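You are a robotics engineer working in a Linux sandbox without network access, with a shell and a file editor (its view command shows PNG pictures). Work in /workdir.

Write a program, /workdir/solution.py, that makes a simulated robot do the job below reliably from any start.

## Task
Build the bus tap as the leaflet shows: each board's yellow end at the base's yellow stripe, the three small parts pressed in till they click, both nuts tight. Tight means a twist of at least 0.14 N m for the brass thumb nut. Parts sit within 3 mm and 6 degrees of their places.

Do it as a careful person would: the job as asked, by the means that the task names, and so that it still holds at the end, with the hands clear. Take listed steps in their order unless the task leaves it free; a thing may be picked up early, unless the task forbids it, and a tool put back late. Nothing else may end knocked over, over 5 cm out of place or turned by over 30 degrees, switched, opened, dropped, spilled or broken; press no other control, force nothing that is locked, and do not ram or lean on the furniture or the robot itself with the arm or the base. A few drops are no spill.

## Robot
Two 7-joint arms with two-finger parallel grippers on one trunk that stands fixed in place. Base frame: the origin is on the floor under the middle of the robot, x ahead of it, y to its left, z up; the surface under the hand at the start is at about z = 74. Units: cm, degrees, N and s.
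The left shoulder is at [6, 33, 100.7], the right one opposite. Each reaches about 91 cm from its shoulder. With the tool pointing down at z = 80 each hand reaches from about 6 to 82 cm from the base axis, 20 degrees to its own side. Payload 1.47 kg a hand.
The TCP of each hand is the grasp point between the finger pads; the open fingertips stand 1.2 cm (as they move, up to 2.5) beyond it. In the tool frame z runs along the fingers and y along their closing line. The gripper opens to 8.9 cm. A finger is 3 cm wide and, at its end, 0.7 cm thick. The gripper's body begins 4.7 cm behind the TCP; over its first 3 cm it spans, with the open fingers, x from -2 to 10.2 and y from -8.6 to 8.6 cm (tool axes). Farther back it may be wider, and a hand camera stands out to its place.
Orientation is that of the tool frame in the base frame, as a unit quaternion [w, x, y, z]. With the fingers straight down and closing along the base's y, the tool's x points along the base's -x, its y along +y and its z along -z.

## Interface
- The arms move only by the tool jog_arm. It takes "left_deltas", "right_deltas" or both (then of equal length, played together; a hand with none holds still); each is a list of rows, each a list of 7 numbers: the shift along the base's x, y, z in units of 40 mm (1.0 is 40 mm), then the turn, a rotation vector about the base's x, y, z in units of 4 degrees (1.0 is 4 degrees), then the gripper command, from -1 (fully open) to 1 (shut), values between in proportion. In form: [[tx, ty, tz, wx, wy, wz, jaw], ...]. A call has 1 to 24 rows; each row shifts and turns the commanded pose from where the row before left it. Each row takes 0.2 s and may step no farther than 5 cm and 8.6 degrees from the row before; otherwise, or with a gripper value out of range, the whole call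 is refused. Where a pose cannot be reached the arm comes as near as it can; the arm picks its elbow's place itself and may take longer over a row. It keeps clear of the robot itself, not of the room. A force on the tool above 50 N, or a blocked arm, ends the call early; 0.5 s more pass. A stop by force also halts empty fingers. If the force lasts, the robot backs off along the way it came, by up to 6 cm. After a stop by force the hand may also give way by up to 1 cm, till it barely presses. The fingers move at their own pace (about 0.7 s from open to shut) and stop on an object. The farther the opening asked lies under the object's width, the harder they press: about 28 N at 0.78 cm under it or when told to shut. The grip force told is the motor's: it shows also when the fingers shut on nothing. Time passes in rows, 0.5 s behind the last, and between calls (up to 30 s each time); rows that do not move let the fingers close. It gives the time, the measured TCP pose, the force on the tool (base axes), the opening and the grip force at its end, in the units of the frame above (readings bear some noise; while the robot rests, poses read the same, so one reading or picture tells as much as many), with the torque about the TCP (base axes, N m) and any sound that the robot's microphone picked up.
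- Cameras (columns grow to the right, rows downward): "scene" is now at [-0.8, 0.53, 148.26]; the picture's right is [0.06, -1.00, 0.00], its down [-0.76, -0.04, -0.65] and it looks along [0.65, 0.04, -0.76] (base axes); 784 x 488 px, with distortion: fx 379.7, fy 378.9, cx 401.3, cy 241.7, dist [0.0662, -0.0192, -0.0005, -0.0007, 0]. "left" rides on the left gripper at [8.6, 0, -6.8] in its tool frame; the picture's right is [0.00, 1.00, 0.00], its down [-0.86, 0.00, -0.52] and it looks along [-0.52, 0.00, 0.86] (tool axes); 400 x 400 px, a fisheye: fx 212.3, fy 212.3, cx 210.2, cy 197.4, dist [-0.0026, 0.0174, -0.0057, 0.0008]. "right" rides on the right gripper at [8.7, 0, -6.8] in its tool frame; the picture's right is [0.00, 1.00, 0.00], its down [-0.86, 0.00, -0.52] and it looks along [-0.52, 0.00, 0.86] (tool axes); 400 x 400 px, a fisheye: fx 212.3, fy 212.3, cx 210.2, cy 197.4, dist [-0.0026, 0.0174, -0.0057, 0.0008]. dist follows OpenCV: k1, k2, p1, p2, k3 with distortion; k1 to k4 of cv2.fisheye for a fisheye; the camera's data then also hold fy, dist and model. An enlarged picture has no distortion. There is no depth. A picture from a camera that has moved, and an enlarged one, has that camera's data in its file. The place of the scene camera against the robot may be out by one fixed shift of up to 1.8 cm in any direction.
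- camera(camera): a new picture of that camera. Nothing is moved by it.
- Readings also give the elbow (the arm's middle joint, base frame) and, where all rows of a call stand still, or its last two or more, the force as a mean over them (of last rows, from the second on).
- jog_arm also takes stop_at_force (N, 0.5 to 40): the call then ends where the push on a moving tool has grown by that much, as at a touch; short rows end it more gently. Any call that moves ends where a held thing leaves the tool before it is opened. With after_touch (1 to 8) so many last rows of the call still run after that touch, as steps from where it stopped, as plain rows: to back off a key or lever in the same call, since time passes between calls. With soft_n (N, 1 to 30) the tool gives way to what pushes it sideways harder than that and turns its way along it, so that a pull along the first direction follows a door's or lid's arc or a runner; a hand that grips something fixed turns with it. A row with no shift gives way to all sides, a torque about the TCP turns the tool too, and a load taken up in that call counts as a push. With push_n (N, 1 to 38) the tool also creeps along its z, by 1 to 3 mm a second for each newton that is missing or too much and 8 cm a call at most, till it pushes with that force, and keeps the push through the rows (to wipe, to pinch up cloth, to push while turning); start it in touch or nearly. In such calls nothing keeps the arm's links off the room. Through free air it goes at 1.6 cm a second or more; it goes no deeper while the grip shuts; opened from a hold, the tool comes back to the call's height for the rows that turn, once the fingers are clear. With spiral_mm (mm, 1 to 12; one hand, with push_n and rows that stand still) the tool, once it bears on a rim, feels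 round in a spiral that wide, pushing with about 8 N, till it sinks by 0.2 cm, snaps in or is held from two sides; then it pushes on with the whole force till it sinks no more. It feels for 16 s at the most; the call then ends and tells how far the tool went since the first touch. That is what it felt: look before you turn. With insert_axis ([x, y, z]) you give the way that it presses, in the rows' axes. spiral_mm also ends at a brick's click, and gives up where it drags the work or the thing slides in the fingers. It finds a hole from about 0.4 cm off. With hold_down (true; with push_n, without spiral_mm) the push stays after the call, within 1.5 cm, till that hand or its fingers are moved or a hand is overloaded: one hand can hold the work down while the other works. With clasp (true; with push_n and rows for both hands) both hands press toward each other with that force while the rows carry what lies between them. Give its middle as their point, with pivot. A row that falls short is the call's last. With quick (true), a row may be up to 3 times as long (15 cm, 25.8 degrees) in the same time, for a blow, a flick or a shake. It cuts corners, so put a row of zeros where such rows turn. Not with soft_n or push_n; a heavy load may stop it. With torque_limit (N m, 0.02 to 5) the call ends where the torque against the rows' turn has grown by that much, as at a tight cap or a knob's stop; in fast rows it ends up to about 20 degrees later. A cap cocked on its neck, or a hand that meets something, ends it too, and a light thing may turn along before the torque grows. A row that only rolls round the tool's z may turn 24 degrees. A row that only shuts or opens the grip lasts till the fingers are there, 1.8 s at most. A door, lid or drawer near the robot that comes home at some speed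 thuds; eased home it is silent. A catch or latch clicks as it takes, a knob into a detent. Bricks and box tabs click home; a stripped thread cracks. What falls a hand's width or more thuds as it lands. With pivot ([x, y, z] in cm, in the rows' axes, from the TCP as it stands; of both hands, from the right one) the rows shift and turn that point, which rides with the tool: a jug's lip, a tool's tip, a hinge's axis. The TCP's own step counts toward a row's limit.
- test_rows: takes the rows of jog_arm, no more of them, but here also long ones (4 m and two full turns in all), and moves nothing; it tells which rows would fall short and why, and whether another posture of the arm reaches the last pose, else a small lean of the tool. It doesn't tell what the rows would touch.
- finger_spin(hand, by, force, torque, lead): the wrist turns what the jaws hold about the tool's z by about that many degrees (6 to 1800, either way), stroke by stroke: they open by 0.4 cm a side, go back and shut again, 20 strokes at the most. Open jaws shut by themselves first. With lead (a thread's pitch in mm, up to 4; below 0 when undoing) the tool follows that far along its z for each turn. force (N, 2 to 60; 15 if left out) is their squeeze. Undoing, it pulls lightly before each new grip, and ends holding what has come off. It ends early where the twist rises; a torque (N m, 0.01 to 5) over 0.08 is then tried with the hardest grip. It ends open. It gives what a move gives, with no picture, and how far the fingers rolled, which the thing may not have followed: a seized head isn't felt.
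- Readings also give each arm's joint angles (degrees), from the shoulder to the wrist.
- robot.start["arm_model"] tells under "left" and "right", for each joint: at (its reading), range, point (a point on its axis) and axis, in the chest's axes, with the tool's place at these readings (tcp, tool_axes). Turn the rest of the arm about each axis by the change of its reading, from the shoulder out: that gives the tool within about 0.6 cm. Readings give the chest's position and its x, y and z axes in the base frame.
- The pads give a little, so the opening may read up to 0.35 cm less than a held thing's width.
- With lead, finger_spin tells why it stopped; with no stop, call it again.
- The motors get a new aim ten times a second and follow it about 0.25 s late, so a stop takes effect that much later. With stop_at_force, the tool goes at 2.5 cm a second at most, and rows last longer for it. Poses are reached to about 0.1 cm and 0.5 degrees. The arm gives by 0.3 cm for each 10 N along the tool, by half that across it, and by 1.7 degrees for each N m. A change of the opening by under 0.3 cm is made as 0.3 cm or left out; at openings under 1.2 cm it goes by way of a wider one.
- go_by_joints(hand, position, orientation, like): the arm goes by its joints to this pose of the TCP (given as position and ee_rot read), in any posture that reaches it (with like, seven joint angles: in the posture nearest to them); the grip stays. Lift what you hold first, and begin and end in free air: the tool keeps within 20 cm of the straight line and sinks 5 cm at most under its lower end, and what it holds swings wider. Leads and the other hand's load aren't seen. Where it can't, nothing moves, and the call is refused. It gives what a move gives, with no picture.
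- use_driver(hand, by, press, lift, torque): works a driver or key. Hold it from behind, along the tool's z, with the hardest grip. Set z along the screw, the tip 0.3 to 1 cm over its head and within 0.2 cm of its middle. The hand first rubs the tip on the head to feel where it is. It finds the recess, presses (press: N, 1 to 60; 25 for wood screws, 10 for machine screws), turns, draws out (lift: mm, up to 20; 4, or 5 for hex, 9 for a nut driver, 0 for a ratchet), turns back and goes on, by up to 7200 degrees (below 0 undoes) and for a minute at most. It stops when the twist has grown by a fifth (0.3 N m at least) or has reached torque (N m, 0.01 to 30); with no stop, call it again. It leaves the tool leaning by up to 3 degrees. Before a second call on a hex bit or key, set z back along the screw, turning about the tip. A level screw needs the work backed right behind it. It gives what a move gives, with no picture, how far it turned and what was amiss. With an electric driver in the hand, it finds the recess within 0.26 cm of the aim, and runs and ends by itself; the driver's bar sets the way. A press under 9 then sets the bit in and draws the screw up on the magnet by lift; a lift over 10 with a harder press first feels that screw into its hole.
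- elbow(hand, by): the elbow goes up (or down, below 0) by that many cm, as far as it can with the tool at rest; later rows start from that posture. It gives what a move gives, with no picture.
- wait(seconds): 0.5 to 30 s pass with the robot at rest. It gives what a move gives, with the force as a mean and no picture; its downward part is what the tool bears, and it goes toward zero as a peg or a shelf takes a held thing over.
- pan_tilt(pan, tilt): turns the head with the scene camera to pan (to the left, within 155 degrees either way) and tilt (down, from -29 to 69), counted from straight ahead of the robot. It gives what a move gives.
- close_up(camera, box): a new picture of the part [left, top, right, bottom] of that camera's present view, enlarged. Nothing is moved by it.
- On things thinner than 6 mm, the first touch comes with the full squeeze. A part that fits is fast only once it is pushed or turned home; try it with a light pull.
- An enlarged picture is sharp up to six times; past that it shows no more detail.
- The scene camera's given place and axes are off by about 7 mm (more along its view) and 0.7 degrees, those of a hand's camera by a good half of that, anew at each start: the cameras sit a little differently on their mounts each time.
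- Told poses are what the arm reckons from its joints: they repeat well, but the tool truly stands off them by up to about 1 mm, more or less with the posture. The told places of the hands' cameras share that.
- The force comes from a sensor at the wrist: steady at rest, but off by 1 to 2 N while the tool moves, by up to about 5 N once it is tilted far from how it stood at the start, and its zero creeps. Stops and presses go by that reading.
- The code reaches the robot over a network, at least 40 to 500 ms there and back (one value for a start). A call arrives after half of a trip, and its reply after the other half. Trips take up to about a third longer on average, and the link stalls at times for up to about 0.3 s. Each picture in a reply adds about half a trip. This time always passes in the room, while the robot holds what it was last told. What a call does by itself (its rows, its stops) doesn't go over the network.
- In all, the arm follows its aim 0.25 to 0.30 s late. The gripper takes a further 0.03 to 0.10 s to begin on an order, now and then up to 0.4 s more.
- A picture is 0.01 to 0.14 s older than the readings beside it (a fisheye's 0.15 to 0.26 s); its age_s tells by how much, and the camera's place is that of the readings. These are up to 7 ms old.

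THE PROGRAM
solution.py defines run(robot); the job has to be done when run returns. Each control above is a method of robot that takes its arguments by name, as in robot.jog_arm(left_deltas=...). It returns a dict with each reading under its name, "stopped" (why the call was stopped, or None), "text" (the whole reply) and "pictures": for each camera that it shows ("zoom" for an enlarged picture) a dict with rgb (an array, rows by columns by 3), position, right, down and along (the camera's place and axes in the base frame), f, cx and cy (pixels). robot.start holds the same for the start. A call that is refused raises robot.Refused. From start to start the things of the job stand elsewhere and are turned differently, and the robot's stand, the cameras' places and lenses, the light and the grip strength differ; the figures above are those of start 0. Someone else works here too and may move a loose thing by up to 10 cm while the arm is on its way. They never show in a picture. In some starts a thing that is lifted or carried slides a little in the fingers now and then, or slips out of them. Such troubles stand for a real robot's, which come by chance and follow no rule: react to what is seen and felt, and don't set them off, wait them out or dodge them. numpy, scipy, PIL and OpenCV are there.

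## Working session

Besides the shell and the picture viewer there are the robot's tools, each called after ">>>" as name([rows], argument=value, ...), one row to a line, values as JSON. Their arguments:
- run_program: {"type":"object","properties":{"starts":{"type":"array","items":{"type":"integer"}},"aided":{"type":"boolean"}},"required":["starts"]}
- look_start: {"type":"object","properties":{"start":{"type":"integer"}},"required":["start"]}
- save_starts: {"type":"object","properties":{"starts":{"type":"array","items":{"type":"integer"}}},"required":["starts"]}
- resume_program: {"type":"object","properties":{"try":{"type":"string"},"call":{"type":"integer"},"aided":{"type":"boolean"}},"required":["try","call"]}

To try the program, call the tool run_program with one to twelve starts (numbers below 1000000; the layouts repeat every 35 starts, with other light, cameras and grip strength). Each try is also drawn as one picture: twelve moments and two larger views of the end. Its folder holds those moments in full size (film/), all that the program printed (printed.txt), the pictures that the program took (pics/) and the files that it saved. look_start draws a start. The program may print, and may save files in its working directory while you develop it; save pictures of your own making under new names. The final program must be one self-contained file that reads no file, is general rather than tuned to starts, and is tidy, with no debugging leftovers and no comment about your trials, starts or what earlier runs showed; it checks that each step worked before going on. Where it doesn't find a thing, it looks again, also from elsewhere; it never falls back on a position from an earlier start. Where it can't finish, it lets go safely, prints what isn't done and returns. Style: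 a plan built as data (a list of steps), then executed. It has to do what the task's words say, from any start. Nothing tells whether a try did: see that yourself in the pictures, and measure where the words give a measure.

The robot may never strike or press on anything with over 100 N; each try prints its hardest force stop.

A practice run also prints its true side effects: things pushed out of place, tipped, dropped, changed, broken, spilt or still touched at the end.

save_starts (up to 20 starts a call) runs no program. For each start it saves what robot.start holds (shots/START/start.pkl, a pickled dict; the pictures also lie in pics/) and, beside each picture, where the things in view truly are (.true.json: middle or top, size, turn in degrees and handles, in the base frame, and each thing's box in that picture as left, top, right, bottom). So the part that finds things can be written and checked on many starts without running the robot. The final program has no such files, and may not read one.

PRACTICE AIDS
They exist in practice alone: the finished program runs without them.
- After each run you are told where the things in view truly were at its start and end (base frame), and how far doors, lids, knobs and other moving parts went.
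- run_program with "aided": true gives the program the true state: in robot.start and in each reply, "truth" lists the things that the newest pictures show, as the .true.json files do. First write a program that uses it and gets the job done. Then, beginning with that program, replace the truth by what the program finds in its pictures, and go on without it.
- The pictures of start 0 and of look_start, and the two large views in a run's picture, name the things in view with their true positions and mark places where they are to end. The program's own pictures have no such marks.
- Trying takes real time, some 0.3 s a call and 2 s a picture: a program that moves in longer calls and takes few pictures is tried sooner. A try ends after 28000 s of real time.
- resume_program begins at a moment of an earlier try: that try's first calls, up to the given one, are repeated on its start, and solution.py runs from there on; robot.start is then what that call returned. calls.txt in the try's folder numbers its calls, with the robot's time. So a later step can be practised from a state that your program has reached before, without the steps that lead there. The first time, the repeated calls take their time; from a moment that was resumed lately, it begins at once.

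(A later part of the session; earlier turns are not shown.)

```bash
cd /workdir; cat src/h_job.py
```

```text
# ---------------------------------------------------------------- finding things

TABLE = 74.0
CALIBRATION_VIEWS = ((30, -25, 0), (110, 28, 0), (200, 0, 22), (290, 10, -22))      # yaw, pitch, roll
SWEEP = list(itertools.product((72, 48), (-4, -28, 22, 44)))                        # where the hands look again


class Bench:
    """The robot at its table: it looks about, and keeps what is known of the table and the assembly."""

    def __init__(self, robot):
        self.hands = [Hand(robot, side) for side in ("left", "right")]
        self.head = Head(robot)
        self.table, self.base, self.fitted = TABLE, None, []
        self.overview = self.space = None
        self.shunned = []             # tool poses that led to trouble
        self.mirages = []             # kinds and places that a hand's look did not bear out

    def assembly(self, without=None):
        """The base with what is fitted to it, in its own frame."""
        parts = [(BASE, np.eye(4)), *self.fitted]
        return sum((kind.shape.moved(pose) for kind, pose in parts if kind is not without), Shape())

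    def work(self):
        return Kind("base", self.assembly(), "yellow")

    def map_space(self, kind=None, pose=None):
        """Map what is in the hands' way, leaving out the part that is to be taken."""
        self.overview.correction = self.head.correction
        work = None if self.base is None else self.assembly().moved(self.base)
        wanted = self.overview.silhouette(kind.shape, pose, 0.6) if kind else None
        self.space = Space(self.overview, self.table, self.shunned, work, wanted)

    def park(self, hand):
        if self.space and hand.away and not self.space.travel(hand, hand.home):
            hand.go(self.space.lifted(hand, hand.pose))
        hand.go_home()

    def make_way(self, but=None):
        for hand in self.hands:
            if hand is not but and hand.away:
                self.park(hand)

    def move(self, hand, goal):
        """Bring a hand to or over the goal, with the other one out of its way."""
        self.make_way(but=hand)
        if not self.space.travel(hand, goal):
            self.park(hand)
            if not self.space.travel(hand, goal):
                self.shunned.append(goal)
                raise Trouble(f"the {hand.side} hand finds no way to where it should go")

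    def survey(self):
        for hand in self.hands:
            self.park(hand)
        self.overview = self.head.look(WORK_AREA, self.table)
        self.map_space()

    def view_of(self, point, radius, slant, hands=None, unlike=None):
        """A hand looks at a point; returns the hand and the view, which are None if no hand gets there."""
        best = self.space.viewpoint(hands or self.hands, point, max(20, 2.4 * radius), slant, unlike)
        if not best:
            return None, None
        _, hand, pose = best
        self.move(hand, pose)
        return hand, hand.look(point, radius)

    def past_work(self, view, without=None):
        """The view, knowing that the assembly is in the way."""
        return view if self.base is None else view.past(self.assembly(without).moved(self.base))

    def buried(self, pose):
        """Whether a part at this pose would lie inside the assembly."""
        return self.base is not None and self.assembly().moved(self.base).tops(pose[None, :2, 3])[0] > pose[2, 3] + 0.1

    def inspect(self, kind, rough, spread=1.5):
        """Measure the kind near a rough pose from two sides; returns its pose, or None if it isn't there."""
        radius = 0.55 * kind.size + spread + 0.8
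        foot = apply(rough, kind.shape.corners)[:, 2].min()
        level = foot if foot > self.table + 0.7 else self.table
        hand, first = self.view_of(rough[:3, 3], radius, 12)
        if not hand:
            return None
        score, pose = recognise(kind, [self.past_work(first)], rough[:3, 3], level, spread)
        if score < PLAUSIBLE:
            return None
        hand, second = self.view_of(pose[:3, 3], radius - spread / 2, 35, [hand], first)
        if not hand:
            return None
        score, pose = recognise(kind, [self.past_work(first), self.past_work(second)], pose[:3, 3], level, 1.2)
        return pose if score > CONVINCING and not self.buried(pose) else None

    def seen_from_head(self, kind):
        """Where the overview may show the kind: first the places that a closer look bears out."""
        barred = leaflets(self.overview, self.table) | self.overview.silhouette(self.assembly(), self.base, -0.3)
        doubtful = []
        for rough in candidates(kind, self.overview, self.table, barred)[:14]:
            self.make_way()
            close = self.head.look(ring(*rough[:2, 3], 11, 4), rough[2, 3])
            score, pose = recognise(kind, [close], rough[:3, 3], self.table, 1.2)
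            if (abs(apply(inverse(self.base), pose[:3, 3])[:2]) < [7.5, 4.5]).all():
                continue
            if score > CONVINCING and not any(other is kind and np.linalg.norm(place - pose[:3, 3]) < 3
                                              for other, place in self.mirages):
                yield pose
            else:
                doubtful.append((score, pose))
        yield from (pose for _, pose in sorted(doubtful, key=lambda result: -result[0])[:4])

    def seen_from_hand(self, kind, point, radius, levels):
        """Where a hand's look round a point shows the kind resting at one of the levels."""
        hand, view = self.view_of(np.array(point), radius, 12)
        if not hand:
            return []
        view, barred = self.past_work(view), view.silhouette(yellow_ends(), self.base, 0.2) & (kind is NUT)
        for other, pose in self.fitted:
            if other is kind:
                barred |= view.silhouette(kind.shape, self.base @ pose, 0.1)
        results = [recognise(kind, [view], rough[:3, 3], level, 1.0) for level in levels
                   for rough in candidates(kind, view, level, barred)[:4]
                   if under(self.space.fixed, rough[:3, 3]) < self.table + BATTERY_HEIGHT + 1
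                   and (level == self.table or np.linalg.norm(rough[:2, 3] - point[:2]) < radius)]
        return [pose for score, pose in sorted(results, key=lambda result: -result[0])
                if score > CONVINCING and not self.buried(pose)][:2]

    def loose_parts(self, kind, dropped):
        """The poses of the loose parts of a kind, one by one; one that was dropped may lie on the assembly.

        Those that the fingers have missed again and again come last.
        """
        def measured(roughs, learn=False):
            for rough in roughs:
                pose = self.inspect(kind, rough)
                if pose is None:
                    self.mirages.append((kind, rough[:3, 3]))
                    continue
                if learn:
                    self.head.learn(self.overview, rough[:3, 3], pose[:3, 3])
                if sum(gap(tool, pose)[0] < 4 for tool in self.shunned) < 4:
                    yield pose
                else:
                    awkward.append(pose)

        awkward = []
        if dropped:
            deck = max([0] + [pose[2, 3] + BOARD for other, pose in self.fitted if other in BOARDS])
            levels = self.base[2, 3] + np.unique([0, deck, deck + 1.2, deck + SPACER, SHORT_POST])
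            yield from measured(self.seen_from_hand(kind, apply(self.base, deck * Z), 11, levels))
        yield from measured(self.seen_from_head(kind), learn=True)
        for x, y in SWEEP:
            yield from measured(self.seen_from_hand(kind, (x, y, self.table), 16, [self.table]))
        yield from awkward

    def find_base(self):
        """Find the base, and learn from it how the cameras sit and how high the table is."""
        self.survey()
        for rough in candidates(BASE, self.overview, self.table, leaflets(self.overview, self.table))[:2]:
            near, far = sorted(self.hands, key=lambda hand: -hand.sign * rough[1, 3])
            first = self.sight_base(near, rough)
            second = self.sight_base(far, camera_correction(first)[1]) if len(first) >= 3 else []
            if len(second) >= 3:
                height = np.mean([camera_correction(sightings)[1][2, 3] for sightings in (first, second)])
                far.correction, _ = camera_correction(second, height)
                near.correction, self.base = camera_correction(first, height)
                self.table = height - PLATE - 0.1
                self.head.learn(self.overview, rough[:3, 3], self.base[:3, 3])
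                return
        raise Trouble("the base was not found")

    def sight_base(self, hand, pose):
        """Look at the base from several sides; returns the views, each with the pose that it shows."""
        sightings = []
        for yaw, pitch, roll in CALIBRATION_VIEWS:
            middle = apply(pose, [0, 0, 2])
            attitudes = [turn(Z, hand.sign * (yaw + more)) @ DOWN @ turn(Y, share * pitch) @ turn(X, share * roll)
                         for share in (1, -1, 0) for more in (0, -30, 30)]
            best = cheapest([(rank / 3, hand.facing(middle, 25, attitude)) for rank, attitude in enumerate(attitudes)],
                            lambda tool: self.space.effort(hand, self.space.lifted(hand, tool), hand.width))
            if not best:
                continue
            self.move(hand, best[1])
            view = hand.look(middle, 10 if sightings else 12)
            guesses = [shift(z=rise) @ pose @ turn(Z, angle) for rise in (-1.2, 0, 1.2) for angle in range(-12, 13, 3)]
            starts = [start for _, start in search(BASE.shape, guesses, [view], 2.5 if sightings else 4)[:3]]
            seen = best_fit(BASE.shape, starts, [view], (2, 2, 2), (5, 5, 10))
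            sightings.append((view, seen))
            pose = seen if merit(BASE, seen, [view]) > CONVINCING else pose
        return reconciled(BASE, sightings) if len(sightings) >= 3 else []

    def check_base(self):
        """Make sure from the overview that the base is where it was, else measure it anew."""
        work = self.work()
        guesses = [self.base @ turn(Z, angle) for angle in (0, -6, 6)]
        score, seen = search(work.shape, guesses, [self.overview], 2.0)[0]
        if score > 0.5 and gap(seen, self.base)[0] < 0.8 and gap(seen, self.base)[1] < 3:
            return
        former, self.base = self.base, None
        try:
            for rough in candidates(work, self.overview, self.table, leaflets(self.overview, self.table))[:3]:
                self.base = self.inspect(work, rough)
                if self.base is not None:
                    return self.map_space()
            raise Trouble("the base was not found")
        finally:
            self.base = former if self.base is None else self.base

    def track(self, view, board=None, far=False):
        """Measure the base anew, and the board that takes a plug; returns the frame in which places count."""
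        views, starts = [self.past_work(view, without=BASE)], [self.base]
        if far:
            guesses = [self.base @ turn(Z, angle) for angle in np.arange(-6, 7, 1.5)]
            starts += [start for _, start in search(BASE.shape, guesses, views, 1.2)[:3]]
        base = best_fit(BASE.shape, starts, views, (0.5, 0.5, 0.003) if far else (0.02, 0.02, 0.003),
                        (0.02, 0.02, 3 if far else 0.1), (0.2, 0.5) if far else (0.15,))
        if far and merit(BASE, base, views) < CONVINCING and not (
                self.fitted and merit(self.work(), base, [view]) > PLAUSIBLE):
            raise Trouble("the base is no longer where it was")
        self.base = base
        if board is None:
            return base
        nominal = next(pose for kind, pose in self.fitted if kind is board)
        views = [self.past_work(view, without=board)]
        seen = best_fit(board.shape, [base @ nominal], views, (0.03, 0.03, 0.003), (0.02, 0.02, 0.5), (0.2,))
        return seen @ inverse(nominal)


# ---------------------------------------------------------------- the job

SLIDE_FORCE, SNAP_FORCE, NUT_TORQUE = 7, 24, 0.2
CLICKED, SEATED, ON_THREAD = 0.12, 0.25, 0.7        # how high over its seat the tool may stand, by touch
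ATTEMPTS = 10


@dataclass
class Step:
    """An action on a part, the part's place on the base, and the board that it plugs into."""
    action: object
    kind: Kind
    place: tuple
    board: Kind = None
    begun: bool = False              # whether a hand has had the part


class Builder(Bench):
    """Fetches and fits the parts."""

    @property
    def down(self):
        return -self.base[:3, 2]

    def approach(self, hand, tool, opening):
        """Bring the open fingers in line with a grip, a little short of it."""
        before = tool @ shift(z=-5)
        hand.open(opening)
        self.move(hand, before)
        if hand.feel(before, step=1.0):
            self.shunned.append(tool)
            raise Trouble(f"the {hand.side} hand met something on its way down")

    def pick(self, transfer, kind):
        """Take the part, after a last look at it."""
        hand, grip, start = transfer.hand, transfer.grip, transfer.start
        self.approach(hand, start @ grip.pose, grip.opening)
        view = hand.look(start[:3, 3], 0.55 * kind.size + 1.2)
        pose = best_fit(kind.shape, [start], [view], (0.2, 0.2, 0.003), (0.1, 0.1, 2), (0.25,))
        if merit(kind, pose, [view]) < PLAUSIBLE:
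            self.shunned.append(start @ grip.pose)
            raise Trouble(f"the {kind.name} is no longer where it was")
        tool = (frame(start[:3, :3], pose[:3, 3]) if kind.round else pose) @ grip.pose
        hand.go(tool @ shift(z=-2.5))
        if hand.feel(tool):
            hand.go(hand.pose @ shift(z=-0.1))
        else:
            hand.settle(tool, 0.06)
        if gap(hand.pose, tool)[0] < 0.4:
            hand.shut()
        if abs(hand.width - grip.width) > 0.35:
            self.shunned += [tool, tool @ turn(Z, 180)]
            hand.open(grip.opening)
            hand.go(hand.pose @ shift(z=-3))
            raise Trouble(f"the fingers did not get hold of the {kind.name}")
        offset = apply(inverse(hand.pose), tool[:3, 3]) * [1, 0, 1]
        hand.load = Load(kind, shift(*offset) @ inverse(grip.pose), grip.width)
        hand.jog(way(hand.pose, shift(z=2.5) @ hand.pose, step=0.7))

    def release(self, hand):
        """Open the fingers a little, and draw them back along the tool."""
        if hand.opening == 0:
            hand.open(hand.width + 0.8)
        hand.jog(way(hand.pose, hand.pose @ shift(z=-3.5), step=0.8), 1)

    def put_down(self, hand, end):
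        """Set the held part down so that it rests at the end pose."""
        tool = end @ inverse(hand.load.pose)
        self.move(hand, tool)
        if not hand.feel(shift(z=0.7) @ tool):
            hand.feel(shift(z=-0.3) @ tool, force=3, step=0.1)
        self.release(hand)

    def free_hands(self):
        """Put down what a hand still holds, where there is room."""
        for hand in self.hands:
            if hand.load:
                self.put_down(hand, Planner(self.space, [hand], hand.load.kind).refuge(hand))
            elif hand.opening == 0:
                self.release(hand)

    def fetch(self, step):
        """Get the part into a hand with the grip that fits it; returns the hand and the part's seat."""
        kind = step.kind
        goals = ways_round(kind, self.base @ shift(*step.place), Z)
        for pose in self.loose_parts(kind, dropped=step.begun):
            for moves in range(5):
                self.map_space(kind, pose)
                transfer = Planner(self.space, self.hands, kind).plan(pose, goals, moves > 0)
                if not transfer:
                    break
                self.pick(transfer, kind)
                step.begun = True
                if transfer.final:
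                    return transfer.hand, inverse(self.base) @ transfer.end
                self.put_down(transfer.hand, transfer.end)
                pose = self.inspect(kind, transfer.end)
                if pose is None:
                    raise Trouble(f"the {kind.name} did not come to rest as it should")
        raise Trouble(f"no {kind.name} was found where a hand can take it")

    def straddle(self, step, rise):
        """Put open fingers round a part that sits so high over its seat; returns the hand and its seated pose."""
        hand, grip, tool = Planner(self.space, self.hands, step.kind).in_place(self.base @ shift(*step.place))
        on_base = inverse(self.base) @ tool
        self.approach(hand, tool, grip.opening)
        self.track(hand.look(apply(self.base, 3 * Z), 10), far=True)
        seated = self.base @ on_base
        hand.go(seated @ shift(z=-2.5))
        if hand.feel(seated @ shift(z=-rise)):
            self.shunned.append(tool)
            hand.go(hand.pose @ shift(z=-3))
            raise Trouble(f"the fingers met something beside the {step.kind.name}")
        return hand, seated

    def line_up(self, hand, step, seat, lift):
        """Hold the part just over its seat, by what the hand's camera shows; returns the seated tool pose."""
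        load = hand.load

        def over(work, height):
            return work @ shift(z=height) @ seat @ inverse(load.pose)

        def past_load(view):
            return view.past(load.kind.shape.moved(hand.pose @ load.pose))

        self.move(hand, over(self.base, max(lift, TALL_POST - seat[2, 3]) + 2.5))
        work = self.track(past_load(hand.look(apply(self.base, 3 * Z), 9.5)), far=True)
        for _ in range(4):
            if hand.feel(over(work, lift)):
                hand.go(shift(z=0.5) @ hand.pose)
            view = hand.look(apply(hand.pose, load.pose[:3, 3]), 0.5 * load.kind.size + 3.5)
            hand.measure_load(view)
            work = self.track(past_load(view), step.board)
            distance, angle = gap(hand.pose, over(work, lift))
            if distance < 0.25 and angle < 2:
                hand.settle(over(work, lift))
                return over(work, 0)
        raise Trouble(f"the {load.kind.name} can't be lined up over its place")

    def short_of(self, hand, seated):
        """How far the tool stands over its seated pose."""
        return (seated[:3, 3] - hand.pose[:3, 3]) @ self.down

    def slide_down(self, hand, seated, within):
        """Lower a part down the posts; returns whether it came that near to its seat."""
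        for again in (False, True):
            before = np.inf
            if again:
                hand.seek(SLIDE_FORCE + 2, self.down)
            while within - 0.2 < self.short_of(hand, seated) < before - 0.15:
                before = self.short_of(hand, seated)
                hand.press(SLIDE_FORCE, self.down)
            if self.short_of(hand, seated) < within:
                return True
        return False

    def click_in(self, hand, seated):
        """Press a plug into its socket, feeling round for it if need be; returns whether it went home."""
        for enter in (hand.press, hand.seek):
            enter(SLIDE_FORCE + 2, self.down)
            if hand.press(SNAP_FORCE, self.down) or self.short_of(hand, seated) < CLICKED:
                return True
        return False

    def seating(self, step, hands=None):
        """Look at a part's place; returns how high over it the part sits, which is infinite if it isn't there."""
        kind, seat = step.kind, shift(*step.place)
        hand, view = self.view_of(apply(self.base, step.place), 10, 38, hands)
        if not hand:
            raise Trouble("no hand can get a view of the assembly")
        seat = self.track(view.past(kind.shape.moved(self.base @ seat)), step.board, far=True) @ seat
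        view = self.past_work(hand.look(seat[:3, 3], 0.55 * kind.size + 2), without=NUT)
        starts = [seat @ shift(z=rise) for rise in (0, 0.3, 0.6, 0.9)]
        pose = best_fit(kind.shape, starts, [view], (0.03, 0.03, 0.3), (2, 2, 2), (0.25,))
        error = inverse(seat) @ pose
        there = (merit(kind, pose, [view]) > PLAUSIBLE and np.linalg.norm(error[:2, 3]) < 0.25
                 and angle_between(error[:3, 2], Z) < 5 and error[2, 3] > -0.6)
        return max(error[2, 3], 0) if there else np.inf

    def insert(self, step, lift, drive):
        """Fetch a part, line it up at that height and drive it home; returns the hand, which still holds it."""
        hand, seat = self.fetch(step)
        for _ in range(3):
            seated = self.line_up(hand, step, seat, lift)
            if drive(hand, seated):
                return hand
            rise = max(0.3, lift - self.short_of(hand, seated))
            hand.jog(way(hand.pose, shift(*-rise * self.down) @ hand.pose, step=0.4), 1)
        self.shunned.append(seated)
        raise Trouble(f"the {step.kind.name} does not go into its place")

    def install(self, step, lift, drive, force, within=0.3):
        """Fit a part, let go and check it; one that an earlier attempt has left near its seat is pressed home."""
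        rise = self.seating(step) if step.begun else np.inf
        if rise > 1.0:
            hand = self.insert(step, lift, drive)
        else:
            hand, _ = self.straddle(step, rise)
            hand.shut()
            hand.press(force, self.down)
            within += 0.15
        if step.kind is NUT:
            hand.spin(720, 15, 0.07)
        else:
            hand.press(2, self.down, 5)
        self.release(hand)
        if self.seating(step, [hand]) > within:
            raise Trouble(f"the {step.kind.name} is not seated")
        self.fitted.append((step.kind, shift(*step.place)))

    def stack(self, step):
        """Thread a board, a spacer or a nut onto the posts."""
        lift = TALL_POST + 0.4 + step.kind.height(Z) - step.place[2]
        within = ON_THREAD if step.kind is NUT else SEATED
        self.install(step, lift, functools.partial(self.slide_down, within=within), SLIDE_FORCE, 1.2 * within)

    def plug_in(self, step):
        self.install(step, 1.1, self.click_in, SNAP_FORCE)

    def tighten(self, step):
        """Run a nut down its post, then turn it with a fresh, deep grip till the full twist is felt twice."""
        hand, seated = self.straddle(step, 0.35)
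        stopped = any(hand.spin(1080, 15, 0.07) for _ in range(4))
        if stopped:
            hand.feel(shift(*self.short_of(hand, seated) * self.down) @ hand.pose, step=0.1)
        tight = stopped and 2 in itertools.accumulate(hand.spin(45, 60, NUT_TORQUE) for _ in range(4))
        self.release(hand)
        if not tight or self.seating(step, [hand]) > 0.45:
            raise Trouble("the nut is not tight")

    def carry_out(self, step):
        self.free_hands()
        self.survey()
        self.check_base()
        step.action(self, step)

    def finish(self):
        self.free_hands()
        for hand in self.hands:
            self.park(hand)


def plan():
    """The leaflet's steps."""
    low, middle, top = STANDOFF + np.arange(3) * (BOARD + SPACER)        # the undersides of the three boards
    plug, spacer, nut = SOCKET_TOP + 0.3, BOARD + SPACER / 2, BOARD + 0.7
    return [
        Step(Builder.stack, BLACK, (0, 0, low)),
        Step(Builder.plug_in, BLUE, (-MODULE_X, 0, low + plug), BLACK),
        Step(Builder.plug_in, RED, (MODULE_X, 0, low + plug), BLACK),
        Step(Builder.stack, BAR, (-POST_X, 0, low + spacer)),
        Step(Builder.stack, BAR, (POST_X, 0, low + spacer)),
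        Step(Builder.stack, GREEN, (0, 0, middle)),
        Step(Builder.plug_in, PURPLE, (PURPLE_X, 0, middle + plug), GREEN),
        Step(Builder.stack, BAR, (-POST_X, 0, middle + spacer)),
        Step(Builder.stack, BAR, (POST_X, 0, middle + spacer)),
        Step(Builder.stack, BROWN, (0, 0, top)),
        Step(Builder.stack, NUT, (POST_X, POST_Y, top + nut)),
        Step(Builder.stack, NUT, (-POST_X, -POST_Y, top + nut)),
        Step(Builder.tighten, NUT, (POST_X, POST_Y, top + nut)),
        Step(Builder.tighten, NUT, (-POST_X, -POST_Y, top + nut)),
    ]


def persevere(action, *arguments):
    """Try an action till it works; returns whether it did."""
    for _ in range(ATTEMPTS):
        try:
            action(*arguments)
            return True
        except Exception as trouble:
            print(f"Trouble: {trouble}.")
    return False


def run(robot):
    builder, steps = Builder(robot), plan()
    if persevere(builder.find_base):
        while steps and persevere(builder.carry_out, steps[0]):
            steps.pop(0)
    persevere(builder.finish)
    missing = ", ".join(f"{step.action.__name__.replace('_', ' ')} ({step.kind.name})" for step in steps)
    print(f"Not done: {missing}." if steps else "The bus tap is built.")
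```

```bash
cd /workdir; cat src/a_geometry.py src/b_shape.py src/c_parts.py
```

```text
"""Builds the bus tap: three boards, three plugs, four spacers and two nuts on a base.

Things are found by colour in the head camera and then measured by fitting their
edges in enlarged hand-camera pictures.  Lengths are in cm and angles in degrees;
a pose is a 4 x 4 matrix in the robot's base frame.
"""
import contextlib
import copy
import functools
import itertools
from dataclasses import dataclass

import cv2
import numpy as np
from scipy import ndimage, optimize
from scipy.spatial.transform import Rotation

X, Y, Z = np.eye(3)


class Trouble(Exception):
    """A step did not work out."""


class Refusal(Trouble):
    """The robot refused a call, and nothing has moved."""


# ---------------------------------------------------------------- poses

def frame(rotation=None, place=(0, 0, 0)):
    pose = np.eye(4)
    if rotation is not None:
        pose[:3, :3] = rotation
    pose[:3, 3] = place
    return pose


def shift(x=0.0, y=0.0, z=0.0):
    return frame(place=(x, y, z))


def turn(axis, degrees):
    return frame(cv2.Rodrigues(np.asarray(axis, float) * np.radians(degrees))[0])


def inverse(pose):
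    return frame(pose[:3, :3].T, -pose[:3, :3].T @ pose[:3, 3])


def apply(pose, points):
    return np.asarray(points, float) @ pose[:3, :3].T + pose[:3, 3]


def nudge(step):
    """The pose of a small rotation vector (radians) and a shift."""
    return frame(cv2.Rodrigues(np.array(step[:3], float))[0], step[3:])


def as_step(pose):
    return np.r_[Rotation.from_matrix(pose[:3, :3]).as_rotvec(), pose[:3, 3]]


def gap(a, b):
    """The distance and the angle between two poses."""
    step = as_step(inverse(a) @ b)
    return np.linalg.norm(step[3:]), np.degrees(np.linalg.norm(step[:3]))


def unit(vectors):
    vectors = np.asarray(vectors, float)
    return vectors / (np.linalg.norm(vectors, axis=-1, keepdims=True) + 1e-12)


def swing(a, b):
    """The smallest turn that takes direction a to direction b."""
    a, b = unit(a), unit(b)
    axis = np.cross(a, b)
    if np.linalg.norm(axis) < 1e-6:
        axis = np.cross(a, Y if abs(a[0]) > 0.9 else X)
    return turn(unit(axis), angle_between(a, b))


def angle_between(a, b):
    return np.degrees(np.arccos(np.clip(unit(a) @ unit(b), -1, 1)))


def turned_in_place(rotation, pose, centre=None):
    """The pose turned about a point (its own origin by default), in base axes."""
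    centre = pose[:3, 3] if centre is None else centre
    return shift(*centre) @ rotation @ shift(*-centre) @ pose


# ---------------------------------------------------------------- shapes

def oblong(x0, x1, y0, y1):
    return np.array([[x0, y0], [x1, y0], [x1, y1], [x0, y1]], float)


def ring(x, y, radius, sides=24, start=0.0):
    angles = np.radians(start) + np.arange(sides) * 2 * np.pi / sides
    return np.column_stack([x + radius * np.cos(angles), y + radius * np.sin(angles)])


class Shape:
    """A rigid thing: convex solids, sample points on its edges, and coloured spots."""

    PLANES = 10

    def __init__(self, step=0.2, rough=0.0):
        self.step, self.rough = step, rough        # how far apart its edge points are, and how ragged its edges
        self.edges = np.zeros((0, 14))     # point, tangent, two face normals, rounding, smooth
        self.planes = np.zeros((0, self.PLANES, 4))
        self.corners = np.zeros((0, 3))
        self.spots = np.zeros((0, 6))      # point, normal
        self.colours = np.zeros(0, "U8")

    def edge(self, a, b, one, two, rounding=0.0, smooth=False):
        a, b = np.asarray(a, float), np.asarray(b, float)
        count = max(1, int(np.linalg.norm(b - a) / self.step + 0.37))
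        points = a + (np.arange(count)[:, None] + 0.5) / count * (b - a)
        rest = np.tile(np.r_[unit(b - a), one, two, rounding, smooth], (count, 1))
        self.edges = np.vstack([self.edges, np.hstack([points, rest])])

    def mark(self, outline, z, side=1):
        """An outline drawn on a face that looks up (or down, with side -1)."""
        for a, b in zip(outline, np.roll(outline, -1, 0)):
            self.edge([*a, z], [*b, z], side * Z, side * Z)

    def solid(self, outline, z0, z1):
        """A prism that hides what lies behind it."""
        outline = outline[::-(-len(outline) // (self.PLANES - 2))]
        sides = np.roll(outline, -1, 0) - outline
        normals = unit(sides[:, ::-1] * [1, -1])
        planes = np.tile([0, 0, 1, z1], (self.PLANES, 1)).astype(float)
        planes[1] = [0, 0, -1, -z0]
        planes[2:2 + len(outline), :2] = normals
        planes[2:2 + len(outline), 2] = 0
        planes[2:2 + len(outline), 3] = (normals * outline).sum(1)
        self.planes = np.concatenate([self.planes, planes[None]])
        self.corners = np.vstack([self.corners, [[*p, z] for p in outline for z in (z0, z1)]])

    def prism(self, outline, z0, z1, rounding=0.0, top=True, foot=True):
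        """A solid prism with its edges; one of many sides counts as a cylinder."""
        sides = np.roll(outline, -1, 0) - outline
        normals = np.column_stack([unit(sides[:, ::-1] * [1, -1]), np.zeros(len(outline))])
        before = np.roll(normals, 1, 0)
        inward = (normals + before) / (1 + (normals * before).sum(1, keepdims=True))
        core = outline - rounding * inward[:, :2]
        low, high = z0 + rounding, z1 - rounding
        self.solid(outline - 0.4 * rounding * inward[:, :2], z0 + 0.4 * rounding, z1 - 0.4 * rounding)
        for a, b, normal, other in zip(core, np.roll(core, -1, 0), normals, before):
            self.edge([*a, low], [*a, high], normal, other, rounding, len(outline) > 8)
            if top:
                self.edge([*a, high], [*b, high], normal, Z, rounding)
            if foot:
                self.edge([*a, low], [*b, low], normal, -Z, rounding)

    def paint(self, colour, xs, ys, zs, normal):
        """Spots of a colour on a grid, on a face with that normal."""
        spots = [[*p, *normal] for p in itertools.product(xs, ys, zs)]
        self.spots = np.vstack([self.spots, spots])
        self.colours = np.r_[self.colours, [colour] * len(spots)]

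    def paint_box(self, colour, low, high, count=3):
        spans = [np.linspace(a + 0.15, b - 0.15, count) for a, b in zip(low, high)]
        for axis, (side, level) in itertools.product(range(3), ((-1, low), (1, high))):
            grid = [[level[axis]] if k == axis else spans[k] for k in range(3)]
            self.paint(colour, *grid, side * np.eye(3)[axis])

    def moved(self, pose):
        other, rotation = Shape(self.step), frame(pose[:3, :3])
        other.edges = np.hstack([apply(pose, self.edges[:, :3]),
                                 *(apply(rotation, self.edges[:, k:k + 3]) for k in (3, 6, 9)),
                                 self.edges[:, 12:]])
        normals = apply(rotation, self.planes[..., :3])
        other.planes = np.dstack([normals, self.planes[..., 3] + normals @ pose[:3, 3]])
        other.corners = apply(pose, self.corners)
        other.spots = np.hstack([apply(pose, self.spots[:, :3]), apply(rotation, self.spots[:, 3:])])
        other.colours = self.colours
        return other

    def __add__(self, other):
        both = Shape(self.step)
        for name in ("edges", "planes", "corners", "spots", "colours"):
            setattr(both, name, np.concatenate([getattr(self, name), getattr(other, name)]))
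        return both

    def hides(self, points, eye, margin=-0.015):
        """Which points lie behind a solid (grown by the margin), seen from the eye."""
        normals = self.planes[..., :3].reshape(-1, 3).T
        size = (len(points), *self.planes.shape[:2])
        room = self.planes[..., 3] + margin - (points @ normals).reshape(size)
        rate = ((eye - points) @ normals).reshape(size) + 1e-9
        enter = np.where(rate < 0, room / rate, 0).max(2, initial=0)
        leave = np.where(rate > 0, room / rate, 1).min(2, initial=1)
        return (enter < leave).any(1)

    def tops(self, places):
        """How high the solids reach over these (x, y) places."""
        room = self.planes[..., 3] - np.einsum("nk,spk->nsp", places, self.planes[..., :2])
        slope = self.planes[..., 2] + 1e-9
        high = np.where(slope > 0, room / slope, np.inf).min(2)
        low = np.where(slope < 0, room / slope, -np.inf).max(2)
        return np.where(low < high, high, 0).max(1)

    def outline(self, eye):
        """The edge points that the eye sees, and their tangents."""
        edges = self.edges
        sight = unit(eye - edges[:, :3])
        one, two = (sight * edges[:, 6:9]).sum(1), (sight * edges[:, 9:12]).sum(1)
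        rim = (one > 0) != (two > 0)
        shown = rim | ((np.minimum(one, two) > 0.15) & (edges[:, 13] == 0))
        edges, rim, one, two = edges[shown], rim[shown], one[shown], two[shown]
        outward = unit(np.where(rim, abs(two), 1)[:, None] * edges[:, 6:9]
                       + np.where(rim, abs(one), 1)[:, None] * edges[:, 9:12])
        points = edges[:, :3] + edges[:, 12:13] * outward
        seen = ~self.hides(points, eye)
        return points[seen], edges[seen, 3:6]


# ---------------------------------------------------------------- the kit

PLATE, STANDOFF, BOARD, SPACER = 1.0, 0.6, 0.16, 2.4      # thicknesses and heights
POST_X, POST_Y = 4.3, 2.0
TALL_POST, SHORT_POST = 7.0, 6.4
NUT_PITCH = 0.8                                           # mm
POSTS = list(itertools.product((-POST_X, POST_X), (-POST_Y, POST_Y)))
MODULE_X, PURPLE_X = 1.7, 1.5                             # the sockets' places along their boards
SOCKET_TOP = 0.98                                         # over a board's underside

# The lettering on a module reads from its long nose to its short one.
LETTERING = {
    "red": """......###..##.##..#.###..###.......
              ......##....#.#...#.##..#..##......
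              ......#.#...###...#..####...#......
              ......#.#...###...#.#.####.##......
              ......##.....#....#..##..###.......""",
    "blue": """........###......#....#....#.......
               ......#######...###...##...#.......
               ......##...##..####...###..#.......
               ......##.......####...###..#.......
               ......##.......##.##..######.......
               ......##......######..#..###.......
               ......##...##.#######.#..###.......
               .......#####..##...##.#...##.......
               ........###........................""",
}


def base_shape():
    """The origin lies on the plate, between the posts; the yellow stripe is at -x."""
    shape = Shape(0.25)
    shape.solid(oblong(-7.45, 7.45, -4.45, 4.45), -PLATE, 0)
    shape.mark(oblong(-7.33, 7.33, -4.34, 4.34), 0)
    shape.mark(oblong(-7.31, -5.78, -3.99, 3.99), 0)
    for x, y in POSTS:
        top, taper, tip = (TALL_POST, 0.1, 0.154) if x * y > 0 else (SHORT_POST, 0.4, 0.09)
        shape.prism(ring(x, y, 0.517, 6, 30), 0, STANDOFF)
        shape.prism(ring(x, y, 0.238, 16), STANDOFF, top - taper, top=False, foot=False)
        shape.mark(ring(x, y, tip, 8), top)
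    shape.paint("yellow", [-6.9, -6.2], np.linspace(-3.6, 3.6, 10), [0], Z)
    shape.paint("grey", np.linspace(-3, 6.8, 6), np.linspace(-3, 3.9, 5), [0], Z)
    return shape


def board_shape(colour):
    """The origin lies on the underside, between the holes; the yellow end is at -x."""
    shape = Shape(0.2)
    shape.prism(oblong(-5.62, 5.0, -2.8, 2.8), 0, BOARD)
    shape.edge([-4.97, -2.8, BOARD], [-4.97, 2.8, BOARD], Z, Z)
    for x, y in POSTS:
        shape.mark(ring(x, y, 0.315, 12), BOARD)
    shape.paint("yellow", [-5.3], np.linspace(-2.5, 2.5, 12), [BOARD], Z)
    shape.paint(colour, [-4.6, -3.6, 3.7, 4.6], [-1.2, -0.4, 0.4, 1.2], [BOARD], Z)
    shape.paint(colour, np.linspace(-3, 3, 6), [-2.55, 2.55], [BOARD], Z)
    if colour == "dark":
        for x in (-MODULE_X, MODULE_X):
            shape.prism(oblong(x - 1.505, x + 1.385, -0.64, 0.64), BOARD, SOCKET_TOP, foot=False)
            shape.mark(oblong(x - 1.365, x + 0.065, -0.5, 0.5), SOCKET_TOP)
            shape.mark(oblong(x + 0.385, x + 1.245, -0.5, 0.5), SOCKET_TOP)
            shape.paint("white", x + np.linspace(-1.3, 1.3, 4), [-0.55, 0.55], [SOCKET_TOP], Z)
    elif colour == "green":
        shape.prism(oblong(0.43, 2.55, -0.64, 0.64), BOARD, SOCKET_TOP)
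        shape.mark(oblong(0.57, 2.41, -0.5, 0.5), SOCKET_TOP)
        shape.paint("dark", np.linspace(0.6, 2.4, 4), [-0.45, 0.45], [SOCKET_TOP], Z)
    else:
        shape.prism(oblong(-1.48, 1.48, -0.56, 0.56), BOARD, 1.5)
        for x in (-1, 0, 1):
            shape.mark(ring(x, 0, 0.26, 8), 1.5)
        shape.paint("green", np.linspace(-1.3, 1.3, 6), [-0.4, 0.4], [1.5], Z)
    return shape


def yellow_ends():
    """The room that the yellow stripe and the boards' yellow ends take up."""
    shape = Shape()
    shape.solid(oblong(-7.3, -5.0, -4.0, 4.0), 0, SHORT_POST)
    return shape


def plug_shape(colour, length, width, noses):
    shape = Shape(length / 22)
    low, high = [-length / 2, -width / 2, -0.3], [length / 2, width / 2, 1.0]
    shape.prism(oblong(low[0], high[0], low[1], high[1]), -0.3, 1.0, rounding=0.08)
    shape.paint_box(colour, low, high)
    for x0, x1 in noses:
        shape.prism(oblong(x0, x1, -0.36, 0.36), -1.0, -0.3, top=False, rounding=0.03)
        shape.paint_box("dark", [x0, -0.36, -1.0], [x1, 0.36, -0.3], 2)
    return shape


def spacer_shape():
    shape = Shape(0.15)
    top = SPACER / 2
    for y in (-POST_Y, POST_Y):
        shape.prism(ring(0, y, 0.59), -top, top)
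        for side in (-1, 1):
            shape.mark(ring(0, y, 0.428, 12), side * top, side)
            shape.paint("dark", [-0.1, 0.1], [y - 0.1, y + 0.1], [side * top], side * Z)
    shape.prism(oblong(-0.47, 0.47, -1.55, 1.55), -top, top, rounding=0.05)
    edges = shape.edges
    shape.edges = edges[(abs(abs(edges[:, 1]) - 1.5) > 0.11) | (abs(edges[:, 0]) > 0.38)]
    shape.paint_box("white", [-0.47, -1.4, -top], [0.47, 1.4, top], 4)
    return shape


def nut_shape():
    """A knurled head on a narrower collar."""
    shape = Shape(0.15, rough=0.035)
    shape.prism(ring(0, 0, 1.03), -0.4, 0.7)
    shape.prism(ring(0, 0, 0.75), -0.7, -0.4, top=False)
    for side in (-1, 1):
        shape.mark(ring(0, 0, 0.28, 12), 0.7 * side, side)
        shape.paint("gleam", [-0.48, 0.48], [-0.4, 0, 0.4], [0.7 * side], side * Z)
        shape.paint("dark", [-0.06, 0.06], [-0.06, 0.06], [0.7 * side], side * Z)
    for x, y in ring(0, 0, 1.03, 8):
        shape.paint("brass", [x], [y], [0.3], unit([x, y, 0]))
    return shape


@dataclass(eq=False)
class Kind:
    """A kind of part."""
    name: str
    shape: Shape
    colour: str                      # what it is noticed by
    holds: tuple = ()                # (closing axis, low corner, high corner); it is fitted by the first
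    rests: tuple = (Z,)              # which of its axes may point up when it lies about
    twins: tuple = (np.eye(4),)      # turns that leave it the same
    ledge: float = 0.0               # how high over its underside the fingertips have to stay
    round: bool = False              # whether its turn about its own z is of no account

    def __post_init__(self):
        self.size = np.ptp(self.shape.corners, axis=0).max()

    def height(self, up):
        """How high its origin is when it rests with that axis up."""
        return -(self.shape.corners @ up).min()

    def resting(self, level, step, ups=None):
        """Its poses when it rests at that level, turned in steps of so many degrees."""
        poses = []
        for up in ups or self.rests:
            alike = sum(np.allclose(apply(twin, up), up) for twin in self.twins)
            poses += [shift(z=level + self.height(up)) @ turn(Z, yaw) @ swing(up, Z)
                      for yaw in np.arange(0, 360 / alike, step)]
        return poses

    def tidied(self, pose):
        """Of the poses that look the same, the one with a resting axis most nearly up; and that axis."""
        if self.round:
            pose = pose @ turn(Z, np.degrees(np.arctan2(pose[2, 1], pose[2, 0])))
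        return max(((pose @ twin, up) for twin in self.twins for up in self.rests),
                   key=lambda pair: pair[0][2, :3] @ pair[1])


def board_kind(name, colour, noticed_by, x0, x1, half_width, top):
    block = [x0, -half_width, BOARD], [x1, half_width, top]
    return Kind(name, board_shape(colour), noticed_by, ((Y, *block), (X, *block)), ledge=BOARD + 0.05)


def plug_kind(name, colour, length, width, noses, twins=(np.eye(4),)):
    low, high = [-length / 2, -width / 2, -0.3], [length / 2, width / 2, 1.0]
    return Kind(name, plug_shape(colour, length, width, noses), colour,
                ((Y, low, high), (X, low, high), (Z, [*low[:2], -1.0], high)), (Z, Y, -Y, X, -X, -Z), twins)


MODULE_NOSES = ((-1.16, -0.1), (0.56, 1.11))

BASE = Kind("base", base_shape(), "yellow")
BLACK = board_kind("black board", "dark", "yellow", -3.21, 3.09, 0.64, SOCKET_TOP)
GREEN = board_kind("green board", "green", "green", 0.43, 2.55, 0.64, SOCKET_TOP)
BROWN = board_kind("brown board", "brown", "green", -1.48, 1.48, 0.56, 1.5)
BOARDS = BLACK, GREEN, BROWN
BLUE = plug_kind("blue module", "blue", 2.8, 2.0, MODULE_NOSES)
RED = plug_kind("red module", "red", 2.8, 2.0, MODULE_NOSES)
PURPLE = plug_kind("purple plug", "purple", 2.0, 1.3, ((-0.72, 0.72),), (np.eye(4), turn(Z, 180)))
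BAR = Kind("spacer", spacer_shape(), "white",
           ((Y, [-0.5, -2.59, -0.5], [0.5, 2.59, 1.2]), (X, [-0.48, -1.5, -0.9], [0.48, 1.5, 1.2]),
            *((apply(turn(Z, skew), Y), [-0.1, -2.59, -0.5], [0.1, 2.59, 1.2]) for skew in (-30, -18, 18, 30))),
           (Z, X), (np.eye(4), *(turn(axis, 180) for axis in (X, Y, Z))))
NUT = Kind("nut", nut_shape(), "brass", ((Y, [-0.9, -1.03, -0.7], [0.9, 1.03, 0.7]),), (Z, X, -Z),
           tuple(turn(Z, yaw) for yaw in range(0, 360, 30)), round=True)
```

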